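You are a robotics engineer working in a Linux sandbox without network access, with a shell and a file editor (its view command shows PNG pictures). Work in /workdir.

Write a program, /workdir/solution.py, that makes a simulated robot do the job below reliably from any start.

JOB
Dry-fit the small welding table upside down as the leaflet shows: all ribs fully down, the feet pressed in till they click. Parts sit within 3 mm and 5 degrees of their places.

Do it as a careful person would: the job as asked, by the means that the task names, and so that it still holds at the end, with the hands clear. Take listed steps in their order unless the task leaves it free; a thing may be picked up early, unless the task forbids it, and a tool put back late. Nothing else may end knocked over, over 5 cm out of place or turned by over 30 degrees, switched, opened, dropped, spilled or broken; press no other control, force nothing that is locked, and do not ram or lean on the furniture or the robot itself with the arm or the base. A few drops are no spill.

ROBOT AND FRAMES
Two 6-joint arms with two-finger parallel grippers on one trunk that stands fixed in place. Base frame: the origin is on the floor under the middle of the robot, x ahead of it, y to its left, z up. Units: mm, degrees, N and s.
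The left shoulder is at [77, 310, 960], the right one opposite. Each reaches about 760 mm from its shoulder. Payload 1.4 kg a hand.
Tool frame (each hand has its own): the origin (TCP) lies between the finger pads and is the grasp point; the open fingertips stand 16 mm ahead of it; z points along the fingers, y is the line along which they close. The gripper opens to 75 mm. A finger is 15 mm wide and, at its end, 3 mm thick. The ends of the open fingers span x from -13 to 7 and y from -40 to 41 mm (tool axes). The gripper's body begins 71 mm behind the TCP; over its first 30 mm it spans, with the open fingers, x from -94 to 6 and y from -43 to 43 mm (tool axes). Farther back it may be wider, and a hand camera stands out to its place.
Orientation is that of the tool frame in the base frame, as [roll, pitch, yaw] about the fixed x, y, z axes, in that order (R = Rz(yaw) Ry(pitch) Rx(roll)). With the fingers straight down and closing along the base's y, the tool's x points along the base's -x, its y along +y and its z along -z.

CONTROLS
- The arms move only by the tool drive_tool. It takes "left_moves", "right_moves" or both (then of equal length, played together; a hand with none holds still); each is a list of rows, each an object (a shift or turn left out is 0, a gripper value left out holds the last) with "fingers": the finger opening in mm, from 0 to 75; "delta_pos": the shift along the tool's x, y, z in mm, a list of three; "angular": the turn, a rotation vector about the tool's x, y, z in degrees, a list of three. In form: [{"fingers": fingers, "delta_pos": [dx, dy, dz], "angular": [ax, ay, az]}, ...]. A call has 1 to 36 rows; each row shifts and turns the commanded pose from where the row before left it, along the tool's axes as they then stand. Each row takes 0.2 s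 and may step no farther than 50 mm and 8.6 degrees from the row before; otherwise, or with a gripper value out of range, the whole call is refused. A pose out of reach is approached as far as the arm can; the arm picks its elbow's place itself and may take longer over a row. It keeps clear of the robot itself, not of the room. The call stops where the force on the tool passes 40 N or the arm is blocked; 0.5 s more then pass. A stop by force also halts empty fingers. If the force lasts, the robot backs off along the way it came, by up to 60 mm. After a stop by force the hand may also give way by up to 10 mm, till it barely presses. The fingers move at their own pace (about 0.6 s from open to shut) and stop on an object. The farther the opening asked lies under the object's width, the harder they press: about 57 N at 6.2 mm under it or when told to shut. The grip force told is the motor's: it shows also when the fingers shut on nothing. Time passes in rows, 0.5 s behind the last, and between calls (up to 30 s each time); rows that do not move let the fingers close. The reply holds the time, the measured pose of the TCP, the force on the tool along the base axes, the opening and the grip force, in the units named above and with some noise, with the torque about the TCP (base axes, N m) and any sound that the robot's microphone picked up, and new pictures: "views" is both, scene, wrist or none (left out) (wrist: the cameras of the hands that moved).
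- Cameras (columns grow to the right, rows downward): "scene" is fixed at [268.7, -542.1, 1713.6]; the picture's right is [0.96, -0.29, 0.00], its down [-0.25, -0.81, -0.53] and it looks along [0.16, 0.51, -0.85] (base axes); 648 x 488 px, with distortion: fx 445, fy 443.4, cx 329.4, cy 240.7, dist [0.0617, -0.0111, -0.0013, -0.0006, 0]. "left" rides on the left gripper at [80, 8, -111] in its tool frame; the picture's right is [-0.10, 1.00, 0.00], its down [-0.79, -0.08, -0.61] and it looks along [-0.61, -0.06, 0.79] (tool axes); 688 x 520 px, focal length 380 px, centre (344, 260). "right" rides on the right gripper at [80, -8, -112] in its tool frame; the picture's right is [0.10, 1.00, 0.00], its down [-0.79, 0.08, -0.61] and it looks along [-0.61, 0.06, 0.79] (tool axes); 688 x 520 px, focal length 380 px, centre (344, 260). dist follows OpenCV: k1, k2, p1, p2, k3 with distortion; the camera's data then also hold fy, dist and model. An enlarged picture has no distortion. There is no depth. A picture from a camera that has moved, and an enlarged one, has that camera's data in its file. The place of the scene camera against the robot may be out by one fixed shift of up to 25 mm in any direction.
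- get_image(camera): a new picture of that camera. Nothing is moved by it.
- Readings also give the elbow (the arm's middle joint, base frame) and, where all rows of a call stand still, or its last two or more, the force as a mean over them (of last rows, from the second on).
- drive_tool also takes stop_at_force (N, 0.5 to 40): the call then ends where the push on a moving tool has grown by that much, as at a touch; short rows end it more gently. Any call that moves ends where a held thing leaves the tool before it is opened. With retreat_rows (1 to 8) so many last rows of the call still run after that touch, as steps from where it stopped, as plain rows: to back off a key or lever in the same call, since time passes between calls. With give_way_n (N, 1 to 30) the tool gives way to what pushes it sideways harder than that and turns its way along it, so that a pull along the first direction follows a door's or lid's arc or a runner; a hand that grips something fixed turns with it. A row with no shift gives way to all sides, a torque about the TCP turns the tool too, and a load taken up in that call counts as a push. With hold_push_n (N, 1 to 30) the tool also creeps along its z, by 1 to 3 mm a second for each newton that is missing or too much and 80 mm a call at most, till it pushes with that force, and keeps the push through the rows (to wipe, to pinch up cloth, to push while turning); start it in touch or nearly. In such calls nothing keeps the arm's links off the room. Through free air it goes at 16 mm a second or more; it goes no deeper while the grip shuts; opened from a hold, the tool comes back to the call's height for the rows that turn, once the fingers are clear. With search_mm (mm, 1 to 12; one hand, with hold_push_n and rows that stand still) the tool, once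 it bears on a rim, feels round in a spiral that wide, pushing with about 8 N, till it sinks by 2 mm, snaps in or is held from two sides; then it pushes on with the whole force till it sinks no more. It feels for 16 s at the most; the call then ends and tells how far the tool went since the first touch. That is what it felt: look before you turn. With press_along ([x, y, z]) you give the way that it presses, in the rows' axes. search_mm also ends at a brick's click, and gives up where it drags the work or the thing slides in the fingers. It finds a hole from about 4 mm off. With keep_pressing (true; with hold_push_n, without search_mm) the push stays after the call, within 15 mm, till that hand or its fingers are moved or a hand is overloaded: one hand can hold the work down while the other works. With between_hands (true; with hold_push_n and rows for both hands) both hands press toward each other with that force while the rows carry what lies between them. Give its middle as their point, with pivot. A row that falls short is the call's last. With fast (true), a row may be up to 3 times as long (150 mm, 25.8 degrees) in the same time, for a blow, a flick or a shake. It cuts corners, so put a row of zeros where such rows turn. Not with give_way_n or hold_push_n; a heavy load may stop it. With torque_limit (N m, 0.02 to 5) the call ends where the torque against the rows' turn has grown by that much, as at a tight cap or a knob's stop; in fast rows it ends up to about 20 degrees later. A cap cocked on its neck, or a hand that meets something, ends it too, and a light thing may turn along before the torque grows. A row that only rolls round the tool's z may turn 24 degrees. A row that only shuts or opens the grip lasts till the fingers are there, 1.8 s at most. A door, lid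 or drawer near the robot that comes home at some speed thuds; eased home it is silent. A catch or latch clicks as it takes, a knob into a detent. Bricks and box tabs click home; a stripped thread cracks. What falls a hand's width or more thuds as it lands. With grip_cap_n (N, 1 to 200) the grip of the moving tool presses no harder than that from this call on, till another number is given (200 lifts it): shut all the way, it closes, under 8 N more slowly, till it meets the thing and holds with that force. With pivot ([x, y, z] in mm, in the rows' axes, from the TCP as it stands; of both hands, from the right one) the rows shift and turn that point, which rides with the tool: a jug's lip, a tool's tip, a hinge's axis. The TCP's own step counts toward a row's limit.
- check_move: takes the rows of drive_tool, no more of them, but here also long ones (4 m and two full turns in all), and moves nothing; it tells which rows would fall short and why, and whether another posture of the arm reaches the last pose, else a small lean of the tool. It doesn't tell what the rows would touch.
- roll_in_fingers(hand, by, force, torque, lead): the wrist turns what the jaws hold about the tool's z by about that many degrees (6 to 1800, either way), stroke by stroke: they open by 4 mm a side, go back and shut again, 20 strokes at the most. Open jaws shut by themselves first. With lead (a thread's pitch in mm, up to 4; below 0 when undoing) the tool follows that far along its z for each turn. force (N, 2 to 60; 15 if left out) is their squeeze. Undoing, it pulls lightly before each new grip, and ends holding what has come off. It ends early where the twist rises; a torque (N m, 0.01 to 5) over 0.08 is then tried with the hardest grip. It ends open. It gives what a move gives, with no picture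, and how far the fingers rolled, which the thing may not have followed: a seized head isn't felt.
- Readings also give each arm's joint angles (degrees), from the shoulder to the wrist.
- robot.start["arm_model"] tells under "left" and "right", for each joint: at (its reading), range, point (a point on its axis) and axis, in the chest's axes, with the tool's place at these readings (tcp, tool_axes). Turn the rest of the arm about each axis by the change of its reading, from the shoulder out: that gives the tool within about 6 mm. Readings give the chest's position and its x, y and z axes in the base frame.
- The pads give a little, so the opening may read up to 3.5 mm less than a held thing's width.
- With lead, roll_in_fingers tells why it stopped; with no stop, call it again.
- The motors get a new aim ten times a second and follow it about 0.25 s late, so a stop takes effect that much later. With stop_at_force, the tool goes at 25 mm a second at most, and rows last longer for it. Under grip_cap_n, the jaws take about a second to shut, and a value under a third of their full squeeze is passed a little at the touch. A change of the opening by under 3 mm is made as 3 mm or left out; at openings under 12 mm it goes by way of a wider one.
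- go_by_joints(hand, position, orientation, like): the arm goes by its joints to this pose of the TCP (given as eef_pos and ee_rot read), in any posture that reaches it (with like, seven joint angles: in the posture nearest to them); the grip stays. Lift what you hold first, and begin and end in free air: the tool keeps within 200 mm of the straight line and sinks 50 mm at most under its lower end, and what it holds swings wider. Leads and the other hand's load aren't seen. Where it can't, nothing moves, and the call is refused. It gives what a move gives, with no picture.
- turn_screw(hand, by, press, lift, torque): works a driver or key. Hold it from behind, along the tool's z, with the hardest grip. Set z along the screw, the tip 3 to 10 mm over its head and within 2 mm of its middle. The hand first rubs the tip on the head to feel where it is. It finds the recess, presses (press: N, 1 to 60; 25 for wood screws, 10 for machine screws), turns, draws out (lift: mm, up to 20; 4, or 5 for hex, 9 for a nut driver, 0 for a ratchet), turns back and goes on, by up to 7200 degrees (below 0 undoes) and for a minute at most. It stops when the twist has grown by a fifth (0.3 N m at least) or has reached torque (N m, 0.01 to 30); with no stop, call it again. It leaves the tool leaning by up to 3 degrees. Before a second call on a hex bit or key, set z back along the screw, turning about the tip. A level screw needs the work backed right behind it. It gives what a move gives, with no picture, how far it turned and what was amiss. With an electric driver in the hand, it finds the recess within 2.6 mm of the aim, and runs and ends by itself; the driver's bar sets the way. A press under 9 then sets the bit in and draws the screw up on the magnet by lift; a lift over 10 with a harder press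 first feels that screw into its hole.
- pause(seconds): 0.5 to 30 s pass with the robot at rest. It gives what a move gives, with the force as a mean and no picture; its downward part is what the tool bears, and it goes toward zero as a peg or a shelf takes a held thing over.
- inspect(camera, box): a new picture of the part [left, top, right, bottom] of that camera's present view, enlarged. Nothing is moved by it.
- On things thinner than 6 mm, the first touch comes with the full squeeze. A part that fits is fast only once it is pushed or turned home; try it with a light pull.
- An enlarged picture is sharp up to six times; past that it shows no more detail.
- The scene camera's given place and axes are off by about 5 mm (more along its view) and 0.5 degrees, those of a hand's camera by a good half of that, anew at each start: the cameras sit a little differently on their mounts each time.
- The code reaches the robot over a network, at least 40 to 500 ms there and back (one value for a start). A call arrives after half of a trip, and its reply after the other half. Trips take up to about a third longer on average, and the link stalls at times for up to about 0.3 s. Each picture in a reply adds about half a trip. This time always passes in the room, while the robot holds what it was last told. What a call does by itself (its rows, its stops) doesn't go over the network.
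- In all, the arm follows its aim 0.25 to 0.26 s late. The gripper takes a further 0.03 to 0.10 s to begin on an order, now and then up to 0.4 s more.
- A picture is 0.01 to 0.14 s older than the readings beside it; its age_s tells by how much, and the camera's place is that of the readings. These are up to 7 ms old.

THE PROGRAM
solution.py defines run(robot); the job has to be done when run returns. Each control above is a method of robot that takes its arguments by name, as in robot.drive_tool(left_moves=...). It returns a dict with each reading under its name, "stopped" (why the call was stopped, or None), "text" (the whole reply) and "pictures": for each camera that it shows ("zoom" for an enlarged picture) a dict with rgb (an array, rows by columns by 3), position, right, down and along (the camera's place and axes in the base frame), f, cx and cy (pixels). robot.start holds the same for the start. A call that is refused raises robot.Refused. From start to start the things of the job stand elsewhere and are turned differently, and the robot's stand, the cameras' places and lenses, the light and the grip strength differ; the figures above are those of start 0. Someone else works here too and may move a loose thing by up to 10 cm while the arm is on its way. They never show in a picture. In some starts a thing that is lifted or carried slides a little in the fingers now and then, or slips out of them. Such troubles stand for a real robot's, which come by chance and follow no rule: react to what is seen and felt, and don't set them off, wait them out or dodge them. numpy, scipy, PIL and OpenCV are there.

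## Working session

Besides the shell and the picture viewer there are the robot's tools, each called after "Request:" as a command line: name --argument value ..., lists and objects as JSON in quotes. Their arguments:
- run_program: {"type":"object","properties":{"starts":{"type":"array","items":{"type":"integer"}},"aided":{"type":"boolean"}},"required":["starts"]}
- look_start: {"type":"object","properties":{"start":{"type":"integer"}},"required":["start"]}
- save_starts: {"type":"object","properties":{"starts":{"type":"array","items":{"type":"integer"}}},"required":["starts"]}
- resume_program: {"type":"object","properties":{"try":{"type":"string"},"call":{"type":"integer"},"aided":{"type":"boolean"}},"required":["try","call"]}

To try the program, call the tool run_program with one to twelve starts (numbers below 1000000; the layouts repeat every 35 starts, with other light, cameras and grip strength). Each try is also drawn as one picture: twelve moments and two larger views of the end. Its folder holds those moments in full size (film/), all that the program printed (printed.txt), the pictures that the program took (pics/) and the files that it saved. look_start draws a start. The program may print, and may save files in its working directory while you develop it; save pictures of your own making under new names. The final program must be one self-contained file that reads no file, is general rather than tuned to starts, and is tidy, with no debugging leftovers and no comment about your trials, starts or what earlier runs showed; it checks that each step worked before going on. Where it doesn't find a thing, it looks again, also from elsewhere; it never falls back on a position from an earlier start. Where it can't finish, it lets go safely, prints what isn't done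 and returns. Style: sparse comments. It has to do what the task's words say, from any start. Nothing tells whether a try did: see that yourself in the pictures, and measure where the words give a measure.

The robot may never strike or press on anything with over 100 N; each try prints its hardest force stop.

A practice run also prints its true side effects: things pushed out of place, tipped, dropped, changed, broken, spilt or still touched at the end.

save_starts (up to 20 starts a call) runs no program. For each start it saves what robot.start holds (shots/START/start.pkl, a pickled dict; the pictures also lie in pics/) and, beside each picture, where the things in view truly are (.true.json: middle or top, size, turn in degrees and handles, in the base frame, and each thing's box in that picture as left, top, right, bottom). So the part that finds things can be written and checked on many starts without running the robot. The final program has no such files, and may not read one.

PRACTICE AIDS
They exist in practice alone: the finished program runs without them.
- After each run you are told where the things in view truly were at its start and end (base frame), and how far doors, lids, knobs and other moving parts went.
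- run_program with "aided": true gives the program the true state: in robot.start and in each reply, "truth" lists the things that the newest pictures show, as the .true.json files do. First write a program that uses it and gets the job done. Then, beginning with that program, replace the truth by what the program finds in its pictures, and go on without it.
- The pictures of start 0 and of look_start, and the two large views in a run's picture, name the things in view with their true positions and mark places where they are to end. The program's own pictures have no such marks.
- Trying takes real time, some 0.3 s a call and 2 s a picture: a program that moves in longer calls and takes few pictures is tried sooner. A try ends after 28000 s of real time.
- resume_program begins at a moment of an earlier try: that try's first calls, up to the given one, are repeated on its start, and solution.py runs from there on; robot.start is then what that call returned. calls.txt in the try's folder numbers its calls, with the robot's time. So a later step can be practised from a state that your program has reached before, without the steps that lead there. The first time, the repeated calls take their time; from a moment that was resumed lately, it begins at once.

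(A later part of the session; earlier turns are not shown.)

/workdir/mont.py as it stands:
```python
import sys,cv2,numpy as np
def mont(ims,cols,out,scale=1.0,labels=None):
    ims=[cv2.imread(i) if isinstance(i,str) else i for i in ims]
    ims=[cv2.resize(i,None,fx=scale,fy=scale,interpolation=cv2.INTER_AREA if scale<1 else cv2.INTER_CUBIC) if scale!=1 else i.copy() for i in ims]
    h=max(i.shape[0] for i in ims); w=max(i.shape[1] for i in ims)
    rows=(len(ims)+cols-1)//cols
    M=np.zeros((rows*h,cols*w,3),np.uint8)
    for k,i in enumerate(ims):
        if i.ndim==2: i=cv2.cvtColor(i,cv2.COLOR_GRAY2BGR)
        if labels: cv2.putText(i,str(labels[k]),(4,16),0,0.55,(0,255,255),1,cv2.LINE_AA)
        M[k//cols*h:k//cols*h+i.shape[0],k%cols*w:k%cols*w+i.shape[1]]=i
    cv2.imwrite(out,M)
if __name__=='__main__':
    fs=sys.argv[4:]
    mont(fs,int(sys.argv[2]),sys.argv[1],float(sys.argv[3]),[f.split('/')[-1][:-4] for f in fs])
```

```bash
cd /workdir; mkdir -p src; cat > src/kin.py <<'E'
import numpy as np
import cv2
from scipy.spatial.transform import Rotation as Rot


def rotm(w):
    return cv2.Rodrigues(np.radians(np.asarray(w, float)))[0]


def rotv(R):
    return Rot.from_matrix(R[:3, :3]).as_rotvec(degrees=True)


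def frame(p=(0, 0, 0), w=(0, 0, 0)):
    T = np.eye(4)
    T[:3, :3] = rotm(w)
    T[:3, 3] = p
    return T


def inv(T):
    U = np.eye(4)
    U[:3, :3] = T[:3, :3].T
    U[:3, 3] = -T[:3, :3].T @ T[:3, 3]
    return U


def apply(T, P):
    return np.asarray(P, float) @ T[:3, :3].T + T[:3, 3]


def shifted(T, d):
    U = T.copy()
    U[:3, 3] += d
    return U


FLIP = np.diag([-1.0, 1.0, -1.0, 1.0])


def down(p, yaw=0.0, lean=0.0):
    """Fingers down; the camera looks toward the heading yaw, and lean raises the fingers that way."""
    return frame(p, (0, 0, yaw)) @ frame(w=(0, -lean, 0)) @ FLIP


class Chain:
    def __init__(self, start, hand):
        m = start['arm_model'][hand]
        keep = [0, 1, 3, 4, 5, 6]
        chest = np.array(start['chest position'], float)
        self.q0 = np.array(m['at'])[keep]
        self.range = np.array(m['range'])[keep]
        self.point = np.array(m['point'])[keep] + chest
        self.axis = np.array(m['axis'])[keep]
        self.axis /= np.linalg.norm(self.axis, axis=1)[:, None]
        self.home = frame(np.array(m['tcp']) + chest, rotv(np.array(m['tool_axes']).T))

    def links(self, q):
        T, out = np.eye(4), []
        for p, a, d in zip(self.point, self.axis, q - self.q0):
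            J = frame(w=a * d)
            J[:3, 3] = p - J[:3, :3] @ p
            T = T @ J
            out.append(T)
        return out

    def fk(self, q):
        return self.links(q)[-1] @ self.home

    def jac(self, q):
        L = self.links(q)
        T = L[-1] @ self.home
        a = np.array([M[:3, :3] @ v for M, v in zip(L, self.axis)])
        p = np.array([apply(M, v) for M, v in zip(L, self.point)])
        return T, np.vstack([np.radians(np.cross(a, T[:3, 3] - p)).T, a.T])

    def ik(self, T, q=None, margin=0.0):
        if q is None:
            d = T[:2, 3] - self.point[0, :2]
            az = np.degrees(np.arctan2(d[1], d[0]))
            turn = (np.degrees(np.arctan2(-T[1, 0], -T[0, 0])) - az + 180) % 360 - 180
            q = np.array([az * self.axis[0, 2], 30, 90, 60, 90, turn * np.sign(self.axis[5, 2])])
        q = np.array(q, float)
        for _ in range(40):
            F, J = self.jac(q)
            e = np.r_[T[:3, 3] - F[:3, 3], rotv(T[:3, :3] @ F[:3, :3].T)]
            if np.abs(e).max() < 1e-3:
                inside = np.all(q >= self.range[:, 0] + margin) and np.all(q <= self.range[:, 1] - margin)
                return q if inside else None
            dq = np.linalg.solve(J.T @ J + 1e-4 * np.eye(6), J.T @ e)
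            q += dq / max(1.0, np.abs(dq).max() / 25)
        return None


def read_pose(r, hand):
    T = np.eye(4)
    T[:3, :3] = Rot.from_euler('xyz', r[hand + '_ee_rot'], degrees=True).as_matrix()
    T[:3, 3] = r[hand + '_eef_pos']
    return T
E
cat > t1.py <<'E'
import sys,pickle; sys.path.insert(0,'src')
from kin import *
np.set_printoptions(precision=2,suppress=True,linewidth=160)
d=pickle.load(open('shots/5/start.pkl','rb'))
L=pickle.load(open('runs/006_start5/log.pkl','rb'))
c=Chain(d,'left')
for tag,z,p,r in L[:12:2]:
    T=read_pose(r,'left'); q=np.array(r['left_joint angles'])[[0,1,3,4,5,6]]
    print(tag,c.ik(T)-q, c.fk(q)[:3,3]-T[:3,3])
for h in ('left','right'):
  c=Chain(d,h); s=1 if h=='left' else -1
  for z in (760,800,900,950,1000,1050):
    print(h,z,''.join('#' if c.ik(down([c.point[0,0]+r,s*300,z]),margin=3) is not None else '.' for r in range(100,800,25)))
print(Chain(d,'left').ik(down([450,0,800],-60)),Chain(d,'right').ik(down([450,0,800],60)))
E
python3 t1.py
```

```text
p1000 [ 0.08  0.08 -0.18  0.11  0.06 -0.03] [-0.13  0.32 -0.29]
p850 [ 0.05  0.06 -0.07  0.15 -0.06  0.04] [0.4  0.43 0.03]
p850b [-0.02 -0.09  0.11 -0.05  0.08  0.08] [ 0.24 -0.4  -0.11]
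p820 [ 0.03  0.05 -0.13  0.04  0.   -0.07] [-0.5   0.3  -0.14]
rack [ 0.1  -0.11  0.1  -0.08 -0.01  0.1 ] [-0.1   0.45 -0.08]
rackz2 [ 0.1  -0.11  0.1  -0.08 -0.01  0.1 ] [-0.1   0.45 -0.08]
left 760 ################............
left 800 ################............
left 900 ##############..............
left 950 #############...............
left 1000 .#########..................
left 1050 ............................
right 760 ################............
right 800 ################............
right 900 ##############..............
right 950 #############...............
right 1000 .#########..................
right 1050 ............................
None None
```

```bash
cd /workdir; cat > src/exp.py <<'E'
import pickle
np.set_printoptions(precision=2,suppress=True,linewidth=200)
class X:
    def __init__(s,robot,h,log):
        s.robot,s.h,s.log=robot,h,log; s.c=Chain(robot.start,h); s.cmd=read_pose(robot.start,h); s.r=robot.start
    def note(s,tag,r):
        s.r=r; s.log.append(dict(tag=tag,h=s.h,cmd=s.cmd.copy(),r=r)); return r
    def send(s,Ts,tag='',fingers=None,**k):
        rows=[]
        for T in Ts:
            D=inv(s.cmd)@T; row={'delta_pos':D[:3,3].tolist(),'angular':rotv(D).tolist()}
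            if fingers is not None: row['fingers']=fingers
            rows.append(row); s.cmd=T.copy()
        for i in range(0,len(rows),36): r=s.robot.drive_tool(**{s.h+'_moves':rows[i:i+36]},**k)
        return s.note(tag,r)
    def goq(s,q,tag='',step=35,**k):
        q0=s.c.ik(s.cmd); n=1
        while True:
            Ts=[s.c.fk(q0+(q-q0)*i/n) for i in range(n+1)]
            if all(np.linalg.norm(a[:3,3]-b[:3,3])<step and np.linalg.norm(rotv(inv(a)@b))<7.5 for a,b in zip(Ts,Ts[1:])): break
            n+=1
        return s.send(Ts[1:],tag,**k)
    def go(s,T,tag='',**k):
        q=s.c.ik(T,margin=1); assert q is not None,(tag,T)
        return s.goq(q,tag,**k)
    def line(s,d,n,tag='',**k):
        return s.send([shifted(s.cmd,np.array(d)*(i+1)/n) for i in range(n)],tag,**k)
    def pic(s,tag,box=None,cam=None):
        cam=cam or s.h
        r=s.robot.get_image(camera=cam) if box is None else s.robot.inspect(camera=cam,box=box)
        s.log.append(dict(tag=tag,h=s.h,cmd=s.cmd.copy(),r=s.r,pic=list(r['pictures'].values())[0],box=box))
    def show(s,tag):
        r=s.r; M=read_pose(r,s.h)
        print(tag,r['time'],'at',M[:3,3],'err',M[:3,3]-s.cmd[:3,3],rotv(M@inv(s.cmd)),'F',r[s.h+'_ft_force'],r['stopped'], '|'.join(l for l in r['text'].split('\n') if not l.startswith(('left','right','chest','time'))))
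E
cat > e1.py <<'E'
def run(robot):
    log=[]; a=X(robot,'left',log)
    try:
        a.go(down([420,100,960],-30)); a.pic('p1')
        a.go(down([480,50,900],-30,10)); a.pic('p2')
        a.go(down([500,0,860],-52,10),fingers=30); a.pic('p3'); a.pic('p3z',[172,60,516,320])
        a.go(down([520,0,860],-30,25),fingers=0); a.pic('p4'); a.pic('p4z',[287,180,401,266])
        a.go(down([470,0,900],38,-15),fingers=0); a.pic('p5')
        a.go(down([480,30,900],-110,-15),fingers=0); a.pic('p6')
        a.go(down([500,0,830],-40,20),fingers=0); a.pic('p7')
        q=a.c.ik(a.cmd)
        for d in list(np.arange(0,1.3,.1))+list(np.arange(1.2,-1.3,-.1))+[0,1,0,2,0,-1,0,.5,-.5,.5,-.5,3,0,-3,0]:
            a.goq(q+d*np.array([1,1,-1,1,1,1]),'fr')
        a.go(down([490,30,790],-40,20)); a.show('above')
        for i in range(14):
            a.line([0,0,-6],2,'press'); a.show('press')
            if a.r['stopped']: break
        a.pic('press'); a.pic('presss',cam='scene')
        for i in range(6):
            a.line([-15,0,0],3,'drag'); a.show('drag')
        a.line([0,0,120],6); a.show('up')
        a.line([0,0,-130],13,stop_at_force=5); a.show('stop'); 
        a.line([0,0,0],2); a.show('still')
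        a.line([0,0,80],4); a.show('up')
        T=down([450,100,880],-30,10)
        r=robot.go_by_joints(hand='left',position=T[:3,3].tolist(),orientation=Rot.from_matrix(T[:3,:3]).as_euler('xyz',degrees=True).tolist()); a.cmd=T; a.note('gbj',r); a.show('gbj')
        r=robot.go_by_joints(hand='left',position=T[:3,3].tolist(),orientation=Rot.from_matrix(T[:3,:3]).as_euler('xyz',degrees=True).tolist()); a.cmd=T; a.note('gbj',r); a.show('gbj')
        a.go(down([463,100,840],80,0),fingers=75); a.pic('rack'); a.pic('rackz',[0,60,344,320]); a.pic('rackz2',[344,60,688,320])
        a.go(down([463,100,900],0,0))
        a.go(down([463,264,900],0,10)); a.pic('rack2')
        a.go(down([463,264,840],-2,15),fingers=25); a.pic('rack3'); a.pic('rack3z',[172,60,516,320])
        a.pic('sc',cam='scene')
        a.line([0,0,60],3)
        a.line([250,0,0],8); a.show('short')
    finally:
        pickle.dump(log,open('log.pkl','wb'))
E
cat src/kin.py src/exp.py e1.py > solution.py
```

```text
(no output)
```

Request:
run_program --starts '[5]'

```text
start 5: the program crashed; ended at 0 s after 0 calls; force stops 0; side effects: none; picture: runs/007_start5/film.png
truly, at the start (base frame, mm): slotted table plate middle [540.0, 7.0, 743.0], turned 38.0 degrees; long tabbed rib middle [465.0, 335.0, 773.0], turned -2.0 degrees; long tabbed rib middle [464.0, 300.0, 773.0], turned -2.0 degrees; long tabbed rib middle [462.0, 264.0, 773.0], turned -2.0 degrees; long tabbed rib middle [461.0, 228.0, 773.0], turned -2.0 degrees; short cross rib middle [566.0, -242.0, 770.0], turned 8.0 degrees; short cross rib middle [571.0, -277.0, 770.0], turned 8.0 degrees; short cross rib middle [575.0, -313.0, 770.0], turned 8.0 degrees; short cross rib middle [580.0, -349.0, 770.0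], turned 8.0 degrees; short cross rib middle [585.0, -384.0, 770.0], turned 8.0 degrees; short cross rib middle [590.0, -420.0, 770.0], turned 8.0 degrees; square tube leg middle [592.0, 417.0, 800.0], turned -130.0 degrees; square tube leg middle [776.0, 294.0, 800.0], turned 97.0 degrees; square tube leg middle [502.0, 446.0, 800.0], turned 15.0 degrees; square tube leg middle [709.0, 399.0, 800.0], turned 153.0 degrees; push-in foot middle [324.0, 136.0, 752.0], turned -30.0 degrees
truly, at the end (base frame, mm): slotted table plate middle [540.0, 7.0, 743.0], turned 38.0 degrees; long tabbed rib middle [465.0, 335.0, 773.0], turned -2.0 degrees; long tabbed rib middle [464.0, 300.0, 773.0], turned -2.0 degrees; long tabbed rib middle [462.0, 264.0, 773.0], turned -2.0 degrees; long tabbed rib middle [461.0, 228.0, 773.0], turned -2.0 degrees; short cross rib middle [566.0, -242.0, 770.0], turned 8.0 degrees; short cross rib middle [571.0, -277.0, 770.0], turned 8.0 degrees; short cross rib middle [575.0, -313.0, 770.0], turned 8.0 degrees; short cross rib middle [580.0, -349.0, 770.0], turned 8.0 degrees; short cross rib middle [585.0, -384.0, 770.0], turned 8.0 degrees; short cross rib middle [590.0, -420.0, 770.0], turned 8.0 degrees; square tube leg middle [592.0, 417.0, 800.0], turned -130.0 degrees; square tube leg middle [776.0, 294.0, 800.0], turned 97.0 degrees; square tube leg middle [502.0, 446.0, 800.0], turned 15.0 degrees; square tube leg middle [709.0, 399.0, 800.0], turned 153.0 degrees; push-in foot middle [324.0, 136.0, 752.0], turned -30.0 degrees
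Traceback (most recent call last):
  File "solution.py", line 137, in run
    a.go(down([420,100,960],-30)); a.pic('p1')
    ~~~~^^^^^^^^^^^^^^^^^^^^^^^^^
  File "solution.py", line 123, in go
    q=s.c.ik(T,margin=1); assert q is not None,(tag,T)
                                 ^^^^^^^^^^^^^
AssertionError: ('', array([[ -0.87,   0.5 ,   0.  , 420.  ],
       [  0.5 ,   0.87,   0.  , 100.  ],
       [  0.  ,   0.  ,  -1.  , 960.  ],
       [  0.  ,   0.  ,   0.  ,   1.  ]]))
```

```bash
cd /workdir; d=$(ls -d runs/* | tail -1); head -17 $d/printed.txt | cut -c1-250
```

```text
Traceback (most recent call last):
  File "solution.py", line 137, in run
    a.go(down([420,100,960],-30)); a.pic('p1')
    ~~~~^^^^^^^^^^^^^^^^^^^^^^^^^
  File "solution.py", line 123, in go
    q=s.c.ik(T,margin=1); assert q is not None,(tag,T)
                                 ^^^^^^^^^^^^^
AssertionError: ('', array([[ -0.87,   0.5 ,   0.  , 420.  ],
       [  0.5 ,   0.87,   0.  , 100.  ],
       [  0.  ,   0.  ,  -1.  , 960.  ],
       [  0.  ,   0.  ,   0.  ,   1.  ]]))
```

```bash
cd /workdir; python3 - <<'E'
s=open('src/kin.py').read()
i=s.index('class Chain'); j=s.index('def read_pose')
s=s[:i]+'''class Chain:
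    """Joints: azimuth, shoulder, elbow, wrist pitch, wrist side tilt, roll."""
    UPPER, FORE, BEND, WRIST = 264.0, 252.24, 13.76, 74.0
    TOOL = np.array([44.0, 0.0, 166.5])
    LOW = np.array([-140, -88, 22, -88, -88, -118.0])
    HIGH = np.array([140, 118, 175, 88, 88, 118.0])

    def __init__(self, start, hand):
        point = np.array(start['arm_model'][hand]['point']) + np.round(start['chest position'])
        self.base = np.array([point[0, 0], point[0, 1], point[1, 2]])

    def joints(self, q):
        """Shoulder, elbow, pitch joint and wrist centre."""
        a = np.radians(np.cumsum(q[1:4]) - [0, self.BEND, 0])
        L = np.array([self.UPPER, self.FORE, self.WRIST])
        r = np.cumsum(np.r_[20.0, L * np.sin(a)])
        z = np.cumsum(np.r_[0.0, L * np.cos(a)])
        az = np.radians(q[0])
        return self.base + np.c_[r * np.cos(az), r * np.sin(az), z]

    def fk(self, q):
        T = np.eye(4)
        T[:3, :3] = rotm((0, 0, q[0])) @ rotm((0, sum(q[1:4]), 0)) @ rotm((q[4], 0, 0)) @ rotm((0, 0, q[5]))
        T[:3, 3] = self.joints(q)[-1] + T[:3, :3] @ self.TOOL
        return T

    def solve(self, T):
        """Joints for one pose or a stack of poses, and how far inside their ranges they are."""
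        R = T[..., :3, :3]
        W = T[..., :3, 3] - R @ self.TOOL - self.base
        az = np.arctan2(W[..., 1], W[..., 0])
        c, s = np.cos(az)[..., None], np.sin(az)[..., None]
        out, side = c * R[..., 0, :] + s * R[..., 1, :], c * R[..., 1, :] - s * R[..., 0, :]
        pitch = np.arctan2(out[..., 2], R[..., 2, 2]) % (2 * np.pi)
        tilt = -np.arcsin(np.clip(side[..., 2], -1, 1))
        roll = np.arctan2(side[..., 0], side[..., 1])
        r = np.hypot(W[..., 0], W[..., 1]) - 20 - self.WRIST * np.sin(pitch)
        z = W[..., 2] - self.WRIST * np.cos(pitch)
        k = (r * r + z * z - self.UPPER ** 2 - self.FORE ** 2) / (2 * self.UPPER * self.FORE)
        bend = np.arccos(np.clip(k, -1, 1))
        q1 = np.arctan2(r, z) - np.arctan2(self.FORE * np.sin(bend), self.UPPER + self.FORE * np.cos(bend))
        q2 = bend + np.radians(self.BEND)
        q = np.degrees(np.stack([az, q1, q2, pitch - q1 - q2, tilt, roll], -1))
        return q, np.minimum(q - self.LOW, self.HIGH - q).min(-1) - 100 * np.maximum(k - 1, 0)

    def ik(self, T, margin=0.0):
        q, room = self.solve(T)
        return q if room >= margin else None


'''+s[j:]
open('src/kin.py','w').write(s)
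E
cat > t1.py <<'E'
import sys,pickle; sys.path.insert(0,'src')
from kin import *
np.set_printoptions(precision=2,suppress=True,linewidth=160)
d=pickle.load(open('shots/5/start.pkl','rb'))
L=pickle.load(open('runs/006_start5/log.pkl','rb'))
for h in ('left','right'):
  c=Chain(d,h)
  for tag,z,p,r in L[:12:3]:
    T=read_pose(r,h); q=np.array(r[h+'_joint angles'])[[0,1,3,4,5,6]]
    qq=c.ik(T);print(tag,qq,q,np.abs(c.fk(qq)-T).max())
c=Chain(d,'left')
for lean in (-20,0,15,30,45,60,75):
  for z in (790,850,900,1000):
    ok=[r for r in range(100,800,5) if c.ik(down([60+r,300,z],0,lean),margin=3) is not None]; print(lean,z,(ok[0],ok[-1]) if ok else None,end=' | ')
  print()
E
python3 t1.py
```

```text
p1000 [-12.46  29.57  62.2   87.54   0.14   3.44] [12.4 29.5 62.4 87.4 89.8 -3.4] 1.1368683772161603e-13
p850z [ -6.82  29.56  98.4   52.49  -0.04 -58.82] [ 6.8 29.5 98.5 52.3 90.1 58.8] 5.684341886080802e-14
p820 [-15.11  34.93  95.18  48.86   0.1   22.19] [ 15.1  34.9  95.3  48.8  89.9 -22.1] 1.1368683772161603e-13
rackz [ 20.14   1.   133.03  45.87   0.01 -83.76] [-20.2   1.1 133.   45.9  90.   83.7] 5.684341886080802e-14
p1000 [-37.07  23.88  81.07  74.43   0.66 -36.97] [-37.1  23.9  81.1  74.4  90.6 -36.9] 1.1368683772161603e-13
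p850z [-37.04  23.89  81.06  74.43   0.66 -36.95] [-37.   23.9  81.1  74.4  90.6 -36.9] 1.1102230246251565e-16
p820 [-37.04  23.89  81.06  74.43   0.66 -36.95] [-37.   23.9  81.1  74.4  90.6 -36.9] 1.1102230246251565e-16
rackz [-37.04  23.91  81.04  74.44   0.66 -36.94] [-37.   23.9  81.   74.4  90.6 -36.9] 1.1368683772161603e-13
-20 790 (100, 390) | -20 850 (100, 360) | -20 900 (100, 315) | -20 1000 None | 
0 790 (100, 480) | 0 850 (100, 470) | 0 900 (100, 445) | 0 1000 (120, 330) | 
15 790 (105, 545) | 15 850 (100, 535) | 15 900 (100, 515) | 15 1000 (100, 460) | 
30 790 (180, 610) | 30 850 (100, 600) | 30 900 (100, 585) | 30 1000 (100, 535) | 
45 790 (255, 670) | 45 850 (200, 660) | 45 900 (120, 650) | 45 1000 (100, 610) | 
60 790 (305, 715) | 60 850 (295, 715) | 60 900 (185, 710) | 60 1000 (125, 680) | 
75 790 (445, 750) | 75 850 (355, 750) | 75 900 (330, 750) | 75 1000 (200, 730) | 
```

```bash
cd /workdir; sed -i "s/a.go(down(\[420,100,960\],-30))/a.go(down([420,100,960],-30,10))/; s/down(\[480,50,900\],-30,10)/down([480,50,900],-30,15)/; s/down(\[500,0,860\],-52,10)/down([480,20,860],-52,20)/; s/down(\[470,0,900\],38,-15)/down([420,50,900],38,10)/; s/down(\[480,30,900\],-110,-15)/down([480,90,900],-110,15)/; s/down(\[500,0,830\],-40,20)/down([500,10,830],-40,25)/; s/down(\[490,30,790\],-40,20)/down([490,30,790],-40,20)/; s/down(\[463,100,900\],0,0)/down([463,100,900],0,15)/" e1.py
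cat > chk.py <<'E'
import sys,pickle,re; sys.path.insert(0,'src')
from kin import *
c=Chain(pickle.load(open('shots/5/start.pkl','rb')),'left')
for m in re.findall(r'down\(\[[^\)]*\)',open(sys.argv[1]).read()):
    q,room=c.solve(eval(m))
    if room<3: print(m,q.round(),room)
E
python3 chk.py e1.py; cat src/kin.py src/exp.py e1.py > solution.py
```

```text
(no output)
```

Request:
run_program --starts '[5]'

```text
start 5: the program ran to its end; ended at 151 s after 111 calls; force stops 0; side effects: none; picture: runs/008_start5/film.png
truly, at the start (base frame, mm): slotted table plate middle [540.0, 7.0, 743.0], turned 38.0 degrees; long tabbed rib middle [465.0, 335.0, 773.0], turned -2.0 degrees; long tabbed rib middle [464.0, 300.0, 773.0], turned -2.0 degrees; long tabbed rib middle [462.0, 264.0, 773.0], turned -2.0 degrees; long tabbed rib middle [461.0, 228.0, 773.0], turned -2.0 degrees; short cross rib middle [566.0, -242.0, 770.0], turned 8.0 degrees; short cross rib middle [571.0, -277.0, 770.0], turned 8.0 degrees; short cross rib middle [575.0, -313.0, 770.0], turned 8.0 degrees; short cross rib middle [580.0, -349.0, 770.0], turned 8.0 degrees; short cross rib middle [585.0, -384.0, 770.0], turned 8.0 degrees; short cross rib middle [590.0, -420.0, 770.0], turned 8.0 degrees; square tube leg middle [592.0, 417.0, 800.0], turned -130.0 degrees; square tube leg middle [776.0, 294.0, 800.0], turned 97.0 degrees; square tube leg middle [502.0, 446.0, 800.0], turned 15.0 degrees; square tube leg middle [709.0, 399.0, 800.0], turned 153.0 degrees; push-in foot middle [324.0, 136.0, 752.0], turned -30.0 degrees
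truly, at the end (base frame, mm): slotted table plate middle [536.0, 8.0, 743.0], turned 38.0 degrees; long tabbed rib middle [465.0, 335.0, 773.0], turned -2.0 degrees; long tabbed rib middle [464.0, 300.0, 773.0], turned -2.0 degrees; long tabbed rib middle [462.0, 264.0, 773.0], turned -2.0 degrees; long tabbed rib middle [461.0, 228.0, 773.0], turned -2.0 degrees; short cross rib middle [566.0, -242.0, 770.0], turned 8.0 degrees; short cross rib middle [571.0, -277.0, 770.0], turned 8.0 degrees; short cross rib middle [575.0, -313.0, 770.0], turned 8.0 degrees; short cross rib middle [580.0, -349.0, 770.0], turned 8.0 degrees; short cross rib middle [585.0, -384.0, 770.0], turned 8.0 degrees; short cross rib middle [590.0, -420.0, 770.0], turned 8.0 degrees; square tube leg middle [592.0, 417.0, 800.0], turned -130.0 degrees; square tube leg middle [776.0, 294.0, 800.0], turned 97.0 degrees; square tube leg middle [502.0, 446.0, 800.0], turned 15.0 degrees; square tube leg middle [709.0, 399.0, 800.0], turned 153.0 degrees; push-in foot middle [324.0, 136.0, 752.0], turned -30.0 degrees
[ 1.3 -3.7  8.3] [-0.18 -0.5   0.07] F [-1.4, -0.4, 2.7] None 
press 99.0 at [491.1  26.  762.2] err [ 1.1 -4.  14.2] [-0.18 -0.5   0.07] F [-0.6, 1.4, 4.9] None 
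press 100.4 at [491.3  26.4 761.8] err [ 1.3 -3.6 19.8] [-0.18 -0.5   0.07] F [-2.3, 0.8, 8.0] None 
press 101.7 at [491.4  26.4 761.8] err [ 1.4 -3.6 25.8] [-0.18 -0.5   0.07] F [-2.8, 1.2, 11.5] None 
press 103.1 at [491.6  26.2 761.2] err [ 1.6 -3.8 31.2] [-0.18 -0.5   0.07] F [-4.9, 2.6, 11.9] None 
press 104.5 at [491.6  25.9 761.1] err [ 1.6 -4.1 37.1] [-0.18 -0.5   0.07] F [-4.1, 2.1, 11.4] None 
press 105.8 at [491.8  25.9 760.7] err [ 1.8 -4.1 42.7] [-0.18 -0.5   0.07] F [-6.3, 3.4, 15.9] None 
press 107.2 at [494.1  24.5 760.3] err [ 4.1 -5.5 48.3] [-0.37 -0.73  0.07] F [-7.4, 4.1, 17.2] None 
press 108.5 at [494.4  23.9 760.1] err [ 4.4 -6.1 54.1] [-0.5  -0.89  0.07] F [-6.9, 3.7, 18.2] None 
drag 111.5 at [492.7  22.  760.2] err [17.7 -8.  54.2] [-1.64 -2.67  0.18] F [-4.7, 3.5, 20.2] None 
drag 113.1 at [491.   21.5 759.9] err [31.  -8.5 53.9] [-2.2  -5.34  0.54] F [-4.2, 4.3, 19.4] None 
drag 114.6 at [489.6  21.1 759.6] err [44.6 -8.9 53.6] [-2.43 -8.54  1.23] F [-2.2, 4.4, 17.0] None 
drag 116.2 at [488.4  20.9 759.2] err [58.4 -9.1 53.2] [ -2.86 -11.47   1.78] F [0.7, 4.0, 14.1] None 
drag 117.8 at [486.6  20.6 758.8] err [71.6 -9.4 52.8] [ -3.07 -14.29   2.74] F [2.3, 3.8, 13.1] None 
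drag 119.3 at [474.2  13.5 758.5] err [ 74.2 -16.5  52.5] [ -4.33 -15.31   2.8 ] F [4.3, 2.6, 9.9] None 
up 121.5 at [400.8  33.9 819.3] err [ 0.8  3.9 -6.7] [0.95 0.25 0.1 ] F [-0.2, 0.2, -0.8] None 
stop 125.8 at [403.   32.  762.3] err [ 3.   2.  66.3] [ 0.24 -0.59  0.21] F [-0.3, -0.4, -0.2] stopped in row 8 (left hand): the force on the tool changed by as much as was asked; the commanded pose now lies on the row's line, as far along as the tool got stopped in row 8 (left hand): the force on the tool changed by as much as was asked; the commanded pose now lies on the row's line, as far along as the tool got
still 127.1 at [403.   32.  762.3] err [ 3.   2.  66.3] [ 0.24 -0.59  0.21] F [0.2, 0.3, 0.9] None 
up 128.9 at [400.1  32.8 832.7] err [ 0.1  2.8 56.7] [0.62 0.   0.07] F [1.2, 0.2, -1.1] None 
gbj 130.3 at [449.5 100.7 882. ] err [-0.5  0.7  2. ] [ 0.04 -0.72  0.17] F [-0.8, 1.2, -0.4] None 
gbj 131.5 at [450.3 100.8 882.9] err [0.3 0.8 2.9] [ 0.01 -0.58  0.25] F [-0.7, 1.4, 0.1] None 
short 150.3 at [579.6 262.7 897.6] err [-133.4   -1.3   -2.4] [0.4  0.49 0.2 ] F [0.8, -0.3, -0.4] None
```

```bash
cd /workdir; d=$(ls -d runs/* | tail -1); head -19 $d/printed.txt | cut -c1-250
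```

```text
above 89.5 at [489.9  27.  798.5] err [-0.1 -3.   8.5] [-0.37 -0.73 -0.03] F [0.3, -0.2, 0.4] None 
press 90.9 at [489.8  27.4 790.9] err [-0.2 -2.6  6.9] [-0.11 -0.43  0.07] F [-0.2, 0.2, -0.1] None 
press 92.2 at [490.7  26.9 784.4] err [ 0.7 -3.1  6.4] [-0.18 -0.5   0.07] F [-0.3, 0.6, -1.4] None 
press 93.6 at [490.9  26.8 779.6] err [ 0.9 -3.2  7.6] [-0.24 -0.58  0.07] F [-1.3, 0.3, 0.3] None 
press 94.9 at [491.1  26.4 773.6] err [ 1.1 -3.6  7.6] [-0.24 -0.58  0.07] F [-0.7, 0.2, 0.9] None 
press 96.3 at [491.5  26.4 766.8] err [ 1.5 -3.6  6.8] [-0.18 -0.5   0.07] F [-0.1, 0.7, 1.6] None 
press 97.7 at [491.3  26.3 762.3] err [ 1.3 -3.7  8.3] [-0.18 -0.5   0.07] F [-1.4, -0.4, 2.7] None 
press 99.0 at [491.1  26.  762.2] err [ 1.1 -4.  14.2] [-0.18 -0.5   0.07] F [-0.6, 1.4, 4.9] None 
press 100.4 at [491.3  26.4 761.8] err [ 1.3 -3.6 19.8] [-0.18 -0.5   0.07] F [-2.3, 0.8, 8.0] None 
press 101.7 at [491.4  26.4 761.8] err [ 1.4 -3.6 25.8] [-0.18 -0.5   0.07] F [-2.8, 1.2, 11.5] None 
press 103.1 at [491.6  26.2 761.2] err [ 1.6 -3.8 31.2] [-0.18 -0.5   0.07] F [-4.9, 2.6, 11.9] None 
press 104.5 at [491.6  25.9 761.1] err [ 1.6 -4.1 37.1] [-0.18 -0.5   0.07] F [-4.1, 2.1, 11.4] None 
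press 105.8 at [491.8  25.9 760.7] err [ 1.8 -4.1 42.7] [-0.18 -0.5   0.07] F [-6.3, 3.4, 15.9] None 
press 107.2 at [494.1  24.5 760.3] err [ 4.1 -5.5 48.3] [-0.37 -0.73  0.07] F [-7.4, 4.1, 17.2] None 
press 108.5 at [494.4  23.9 760.1] err [ 4.4 -6.1 54.1] [-0.5  -0.89  0.07] F [-6.9, 3.7, 18.2] None 
drag 111.5 at [492.7  22.  760.2] err [17.7 -8.  54.2] [-1.64 -2.67  0.18] F [-4.7, 3.5, 20.2] None 
drag 113.1 at [491.   21.5 759.9] err [31.  -8.5 53.9] [-2.2  -5.34  0.54] F [-4.2, 4.3, 19.4] None 
drag 114.6 at [489.6  21.1 759.6] err [44.6 -8.9 53.6] [-2.43 -8.54  1.23] F [-2.2, 4.4, 17.0] None 
drag 116.2 at [488.4  20.9 759.2] err [58.4 -9.1 53.2] [ -2.86 -11.47   1.78] F [0.7, 4.0, 14.1] None 
```

```bash
cd /workdir; cat > ld.py <<'E'
import pickle,glob,cv2,numpy as np,sys
sys.path.insert(0,'src')
from mont import mont
np.set_printoptions(precision=2,suppress=True,linewidth=200)
def load(n):
    d=glob.glob(f'runs/{n:03d}_*')[0]
    return pickle.load(open(d+'/log.pkl','rb'))
def pics(L): return {e['tag']:e for e in L if 'pic' in e}
def bgr(p): return np.ascontiguousarray(p['rgb'][...,::-1])
E
python3 -c "
from ld import *
P=pics(load(8)); print(list(P))
k=['p1','p3','p3z','p4','p4z','p6']; mont([bgr(P[t]['pic']) for t in k],3,'v/m.png',0.9,k)
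k=['rack','rackz','rackz2','rack2','rack3','rack3z']; mont([bgr(P[t]['pic']) for t in k],3,'v/m2.png',0.9,k)"
```

```text
['p1', 'p2', 'p3', 'p3z', 'p4', 'p4z', 'p5', 'p6', 'p7', 'press', 'presss', 'rack', 'rackz', 'rackz2', 'rack2', 'rack3', 'rack3z', 'sc']
```

View /workdir/v/m.png

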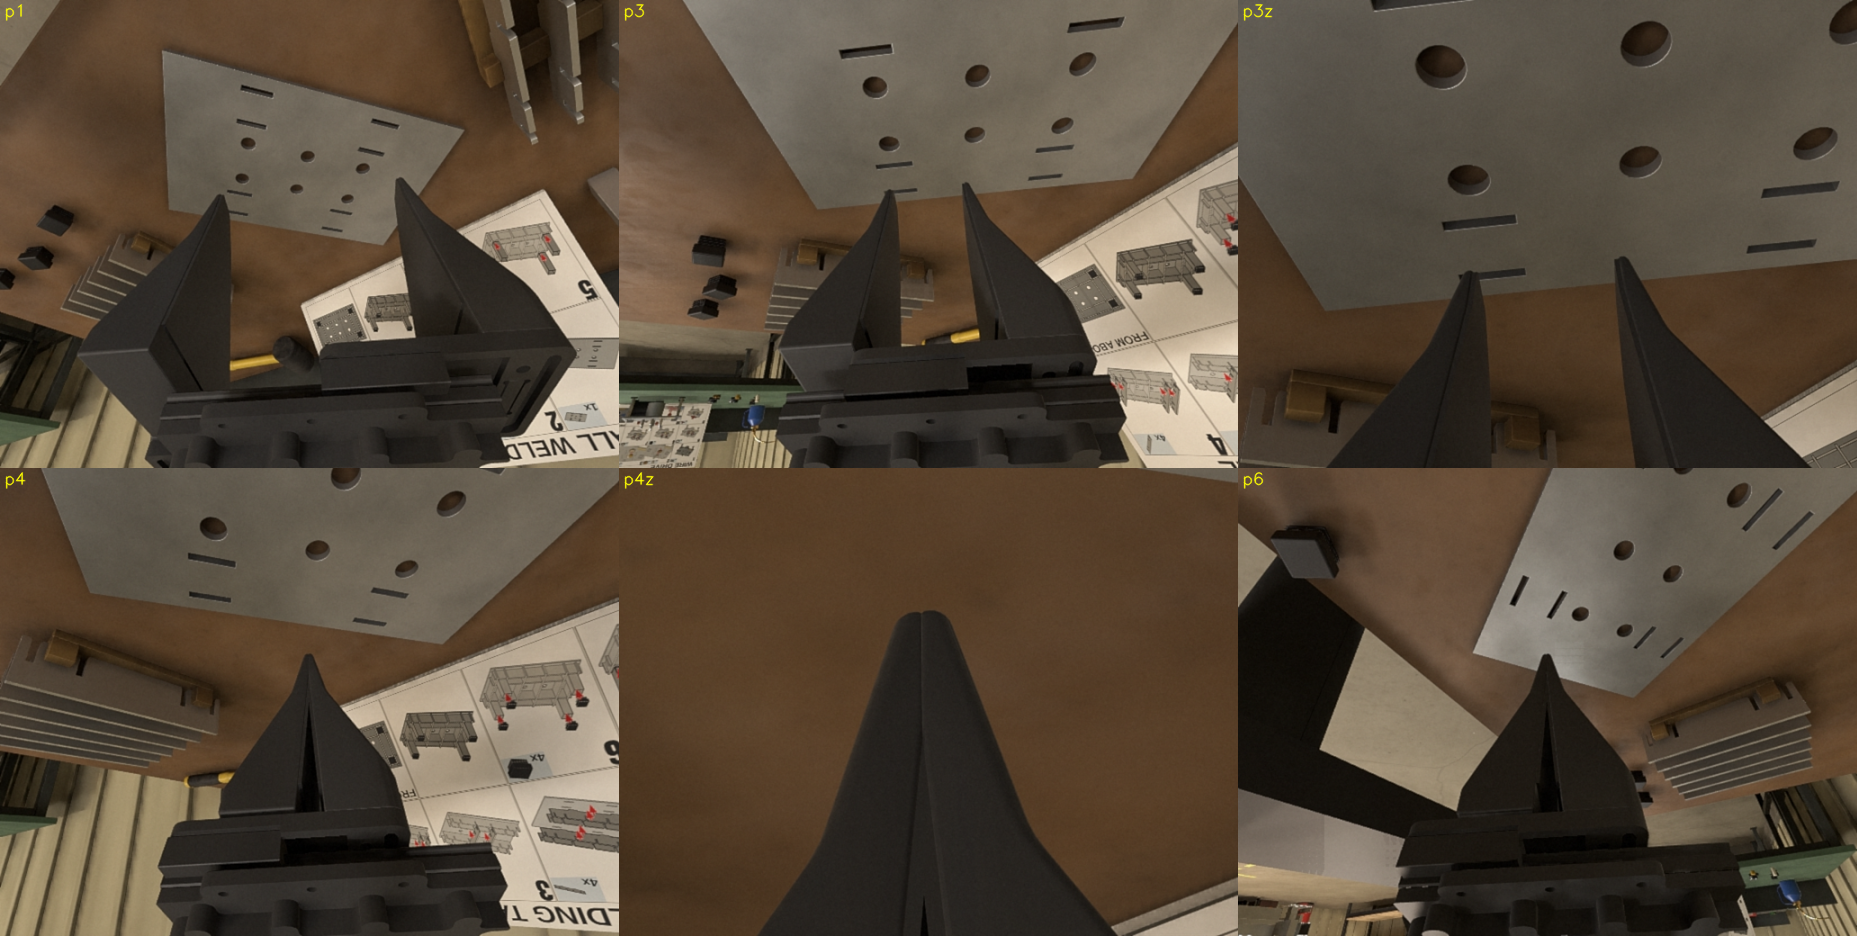

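View /workdir/v/m2.png

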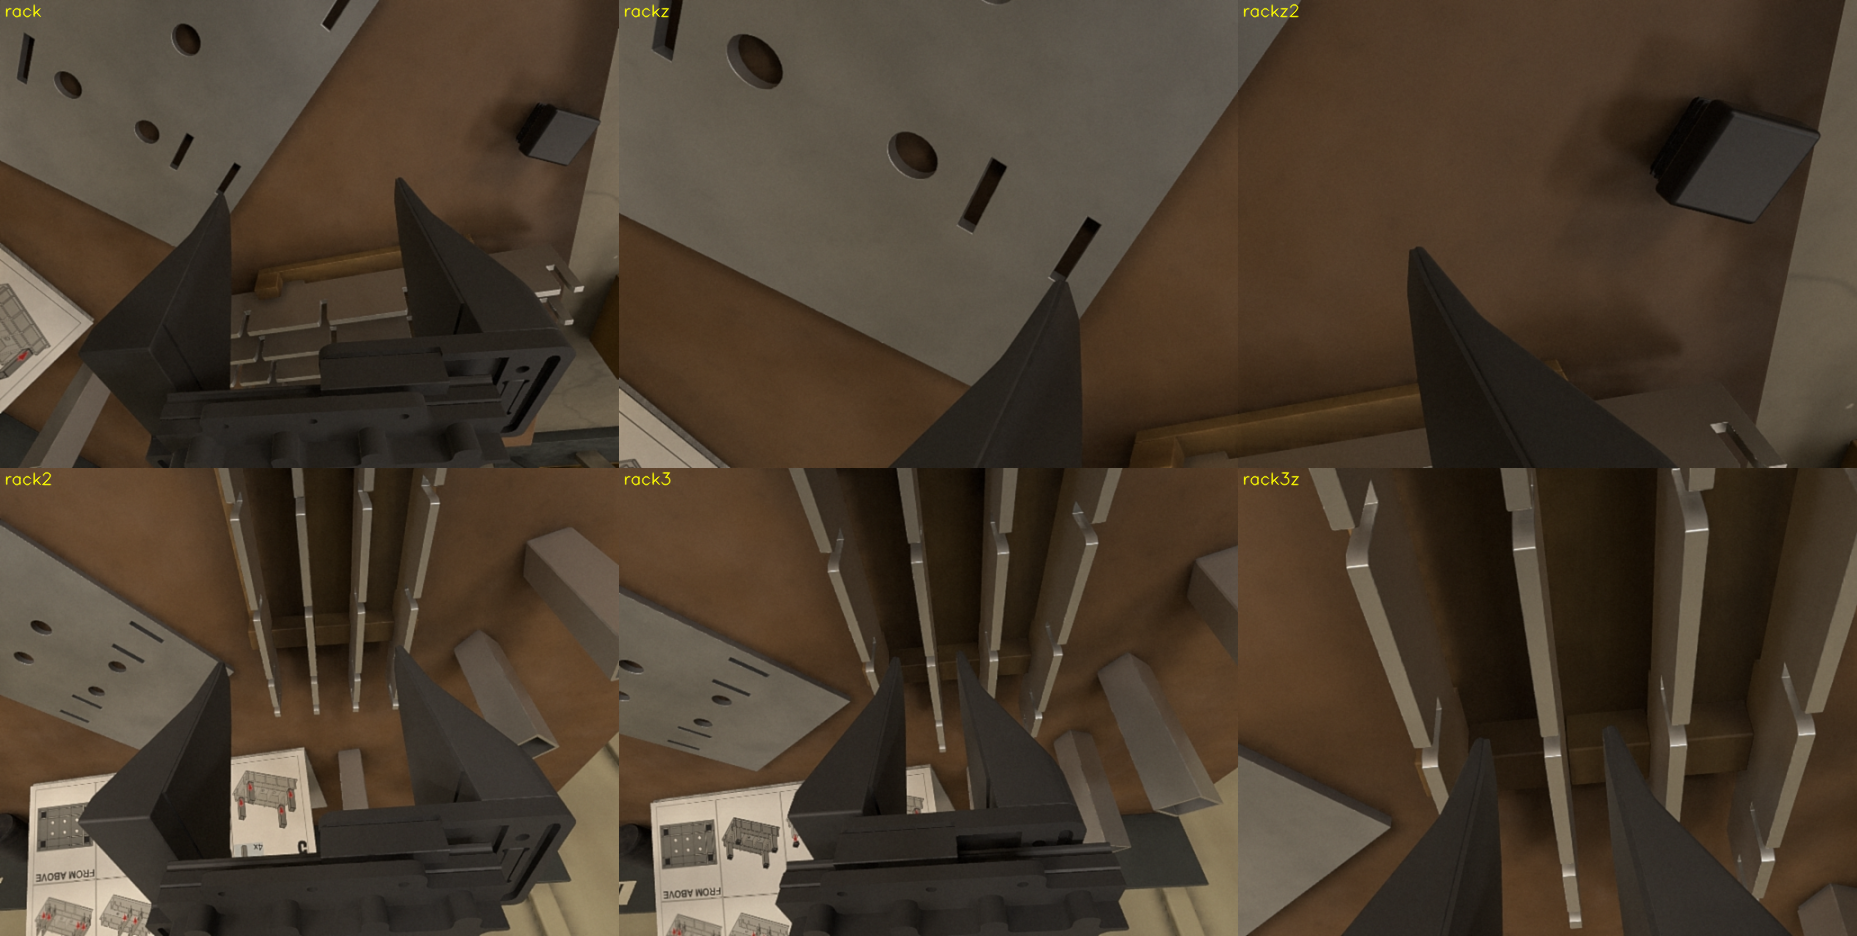

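```bash
cd /workdir; cat > e2.py <<'E'
def box(s,P,half):
    r=s.robot.get_image(camera=s.h); p=r['pictures'][s.h]; d=np.array(P)-p['position']
    u=p['cx']+p['f']*(d@p['right'])/(d@p['along']); v=p['cy']+p['f']*(d@p['down'])/(d@p['along'])
    u=np.clip(u,half,688-half); v=np.clip(v,half*.75,520-half*.75)
    return [int(u-half),int(v-half*.75),int(u+half),int(v+half*.75)]
def run(robot):
    log=[]; a=X(robot,'left',log); b=X(robot,'right',log)
    try:
        a.go(down([420,200,960],30,15))
        a.go(down([440,200,880],70,15),fingers=75); a.pic('L'); a.pic('L1',[60,0,360,226]); a.pic('L2',[330,0,630,226])
        a.go(down([440,200,900],0,15))
        a.go(down([450,100,900],0,15)); a.go(down([510,10,840],-30,25)); a.pic('P'); 
        for i,P in enumerate([(540+ x*np.cos(.663)-y*np.sin(.663),7+x*np.sin(.663)+y*np.cos(.663),746) for x,y in ((60,-48),(-60,-48))]): a.pic(f'P{i}',box(a,P,80))
        a.go(down([350,200,950],0,15))
        a.go(down([330,136,800],-45,20)); a.pic('F'); a.pic('F1',box(a,(324,136,752),100))
        a.go(down([350,200,950],0,15)); a.go(down([450,420,950],0,15)); a.go(down([490,446,900],15,0)); a.pic('G'); a.pic('G1',box(a,(502,446,860),100))
        b.go(down([420,-450,960],30,15)); b.go(down([540,-440,880],70,15)); b.pic('S'); b.pic('S1',[60,0,360,226]); b.pic('S2',[330,0,630,226])
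        b.go(down([400,-440,960],0,15))
        b.go(down([400,-440,900],0,0),fingers=20)
        b.go(down([380,-100,900],0,0)); a.go(down([380,250,950],-45,15));a.go(down([380,100,950],-90,30)); a.pic('hand'); a.pic('sc',cam='scene')
    finally:
        pickle.dump(log,open('log.pkl','wb'))
E
cat src/kin.py src/exp.py e2.py > solution.py
cat > t2.py <<'E'
from ld import *
from kin import *
L=load(8); c=Chain(pickle.load(open('shots/5/start.pkl','rb')),'left')
F=[e for e in L if e['tag']=='fr']; q0=c.ik(F[0]['cmd'])
for i,e in enumerate(F):
    if i%3==0 or i>37:
        qc=c.ik(e['cmd']); q=c.ik(read_pose(e['r'],'left')); print('%.1f'%(qc[0]-q0[0]),q-qc)
print(q0)
E
python3 t2.py
```

```text
0.0 [ 0.28 -1.03  0.38 -0.    0.47  0.58]
0.3 [-0.02 -0.95  0.6  -0.31  0.05  0.12]
0.6 [-0.08 -0.5   0.    0.26 -0.06 -0.2 ]
0.9 [-0.25 -0.74  0.29 -0.08 -0.31 -0.38]
1.2 [-0.24 -1.05  0.73 -0.44 -0.2  -0.21]
1.0 [-0.05 -0.84  0.5  -0.23 -0.   -0.02]
0.7 [ 0.03 -0.53  0.24  0.    0.15  0.16]
0.4 [ 0.27 -0.15 -0.03 -0.02  0.47  0.22]
0.1 [ 0.28  0.01 -0.06 -0.09  0.4   0.52]
-0.2 [ 0.16  0.32 -0.4   0.27  0.17  0.34]
-0.5 [ 0.2   0.58 -0.59  0.5   0.36  0.41]
-0.8 [ 0.27  0.86 -0.5   0.39  0.28  0.32]
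-1.1 [ 0.34  0.93 -0.25  0.15  0.39  0.58]
0.0 [-0.4  -0.04 -0.36  0.18 -0.2  -0.28]
1.0 [-0.36 -0.72  0.05 -0.06 -0.43 -0.14]
0.0 [ 0.22  0.33 -1.26  1.05  0.16 -0.06]
2.0 [-0.45 -0.63 -0.4   0.37 -0.35 -0.14]
0.0 [ 0.17  0.91 -0.2   0.42  0.22  0.39]
-1.0 [ 0.06  0.93 -0.42  0.59  0.03  0.25]
0.0 [-0.42 -0.    0.59 -0.41 -0.2  -0.37]
0.5 [-0.27 -0.29  0.55 -0.31 -0.11 -0.18]
-0.5 [ 0.27  0.6  -0.43  0.6   0.23  0.22]
0.5 [-0.36 -0.36  0.5  -0.29 -0.1  -0.18]
-0.5 [ 0.3   0.52 -0.03 -0.02  0.13  0.13]
3.0 [-0.3  -0.91 -0.08 -0.01 -0.38 -0.51]
0.0 [ 0.2   1.36 -1.18  1.07  0.39  0.34]
-3.0 [ 0.05  0.54  0.16 -0.    0.4   0.26]
0.0 [-0.18 -1.21  0.57 -0.3  -0.38 -0.21]
[-32.98  49.78  68.63  36.75   2.96   6.36]
```

Request:
run_program --starts '[5]'

```text
start 5: the program crashed; ended at 29 s after 20 calls; force stops 0; side effects: none; picture: runs/009_start5/film.png
truly, at the start (base frame, mm): slotted table plate middle [540.0, 7.0, 743.0], turned 38.0 degrees; long tabbed rib middle [465.0, 335.0, 773.0], turned -2.0 degrees; long tabbed rib middle [464.0, 300.0, 773.0], turned -2.0 degrees; long tabbed rib middle [462.0, 264.0, 773.0], turned -2.0 degrees; long tabbed rib middle [461.0, 228.0, 773.0], turned -2.0 degrees; short cross rib middle [566.0, -242.0, 770.0], turned 8.0 degrees; short cross rib middle [571.0, -277.0, 770.0], turned 8.0 degrees; short cross rib middle [575.0, -313.0, 770.0], turned 8.0 degrees; short cross rib middle [580.0, -349.0, 770.0], turned 8.0 degrees; short cross rib middle [585.0, -384.0, 770.0], turned 8.0 degrees; short cross rib middle [590.0, -420.0, 770.0], turned 8.0 degrees; square tube leg middle [592.0, 417.0, 800.0], turned -130.0 degrees; square tube leg middle [776.0, 294.0, 800.0], turned 97.0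 degrees; square tube leg middle [502.0, 446.0, 800.0], turned 15.0 degrees; square tube leg middle [709.0, 399.0, 800.0], turned 153.0 degrees; push-in foot middle [324.0, 136.0, 752.0], turned -30.0 degrees
truly, at the end (base frame, mm): slotted table plate middle [540.0, 7.0, 743.0], turned 38.0 degrees; long tabbed rib middle [465.0, 335.0, 773.0], turned -2.0 degrees; long tabbed rib middle [464.0, 300.0, 773.0], turned -2.0 degrees; long tabbed rib middle [462.0, 264.0, 773.0], turned -2.0 degrees; long tabbed rib middle [461.0, 228.0, 773.0], turned -2.0 degrees; short cross rib middle [566.0, -242.0, 770.0], turned 8.0 degrees; short cross rib middle [571.0, -277.0, 770.0], turned 8.0 degrees; short cross rib middle [575.0, -313.0, 770.0], turned 8.0 degrees; short cross rib middle [580.0, -349.0, 770.0], turned 8.0 degrees; short cross rib middle [585.0, -384.0, 770.0], turned 8.0 degrees; short cross rib middle [590.0, -420.0, 770.0], turned 8.0 degrees; square tube leg middle [776.0, 294.0, 800.0], turned 97.0 degrees; square tube leg middle [502.0, 446.0, 800.0], turned 15.0 degrees; square tube leg middle [709.0, 399.0, 800.0], turned 153.0 degrees; push-in foot middle [324.0, 136.0, 752.0], turned -30.0 degrees; push-in foot middle [406.0, -287.0, 752.0], turned 94.0 degrees
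Traceback (most recent call last):
  File "solution.py", line 150, in run
    a.go(down([350,200,950],0,15)); a.go(down([450,420,950],0,15)); a.go(down([490,446,900],15,0)); a.pic('G'); a.pic('G1',box(a,(502,446,860),100))
                                                                    ~~~~^^^^^^^^^^^^^^^^^^^^^^^^^^
  File "solution.py", line 124, in go
    q=s.c.ik(T,margin=1); assert q is not None,(tag,T)
                                 ^^^^^^^^^^^^^
AssertionError: ('', array([[ -0.97,  -0.26,   0.  , 490.  ],
       [ -0.26,   0.97,   0.  , 446.  ],
       [  0.  ,   0.  ,  -1.  , 900.  ],
       [  0.  ,   0.  ,   0.  ,   1.  ]]))
```

```bash
cd /workdir; sed -i 's/down(\[490,446,900\],15,0)/down([490,446,900],15,10)/' e2.py; python3 - <<'E'
s=open('chk.py').read()
s=s.replace("c=Chain(pickle.load(open('shots/5/start.pkl','rb')),'left')","C={k:Chain(pickle.load(open('shots/5/start.pkl','rb')),h) for k,h in (('a','left'),('b','right'))}").replace("for m in re.findall(r'down\\(\\[[^\\)]*\\)'","for k,m in re.findall(r'([ab])\\.go\\((down\\(\\[[^\\)]*\\))'").replace("c.solve","C[k].solve")
open('chk.py','w').write(s)
E
python3 chk.py e2.py; cat src/kin.py src/exp.py e2.py > solution.py
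```

```text
(no output)
```

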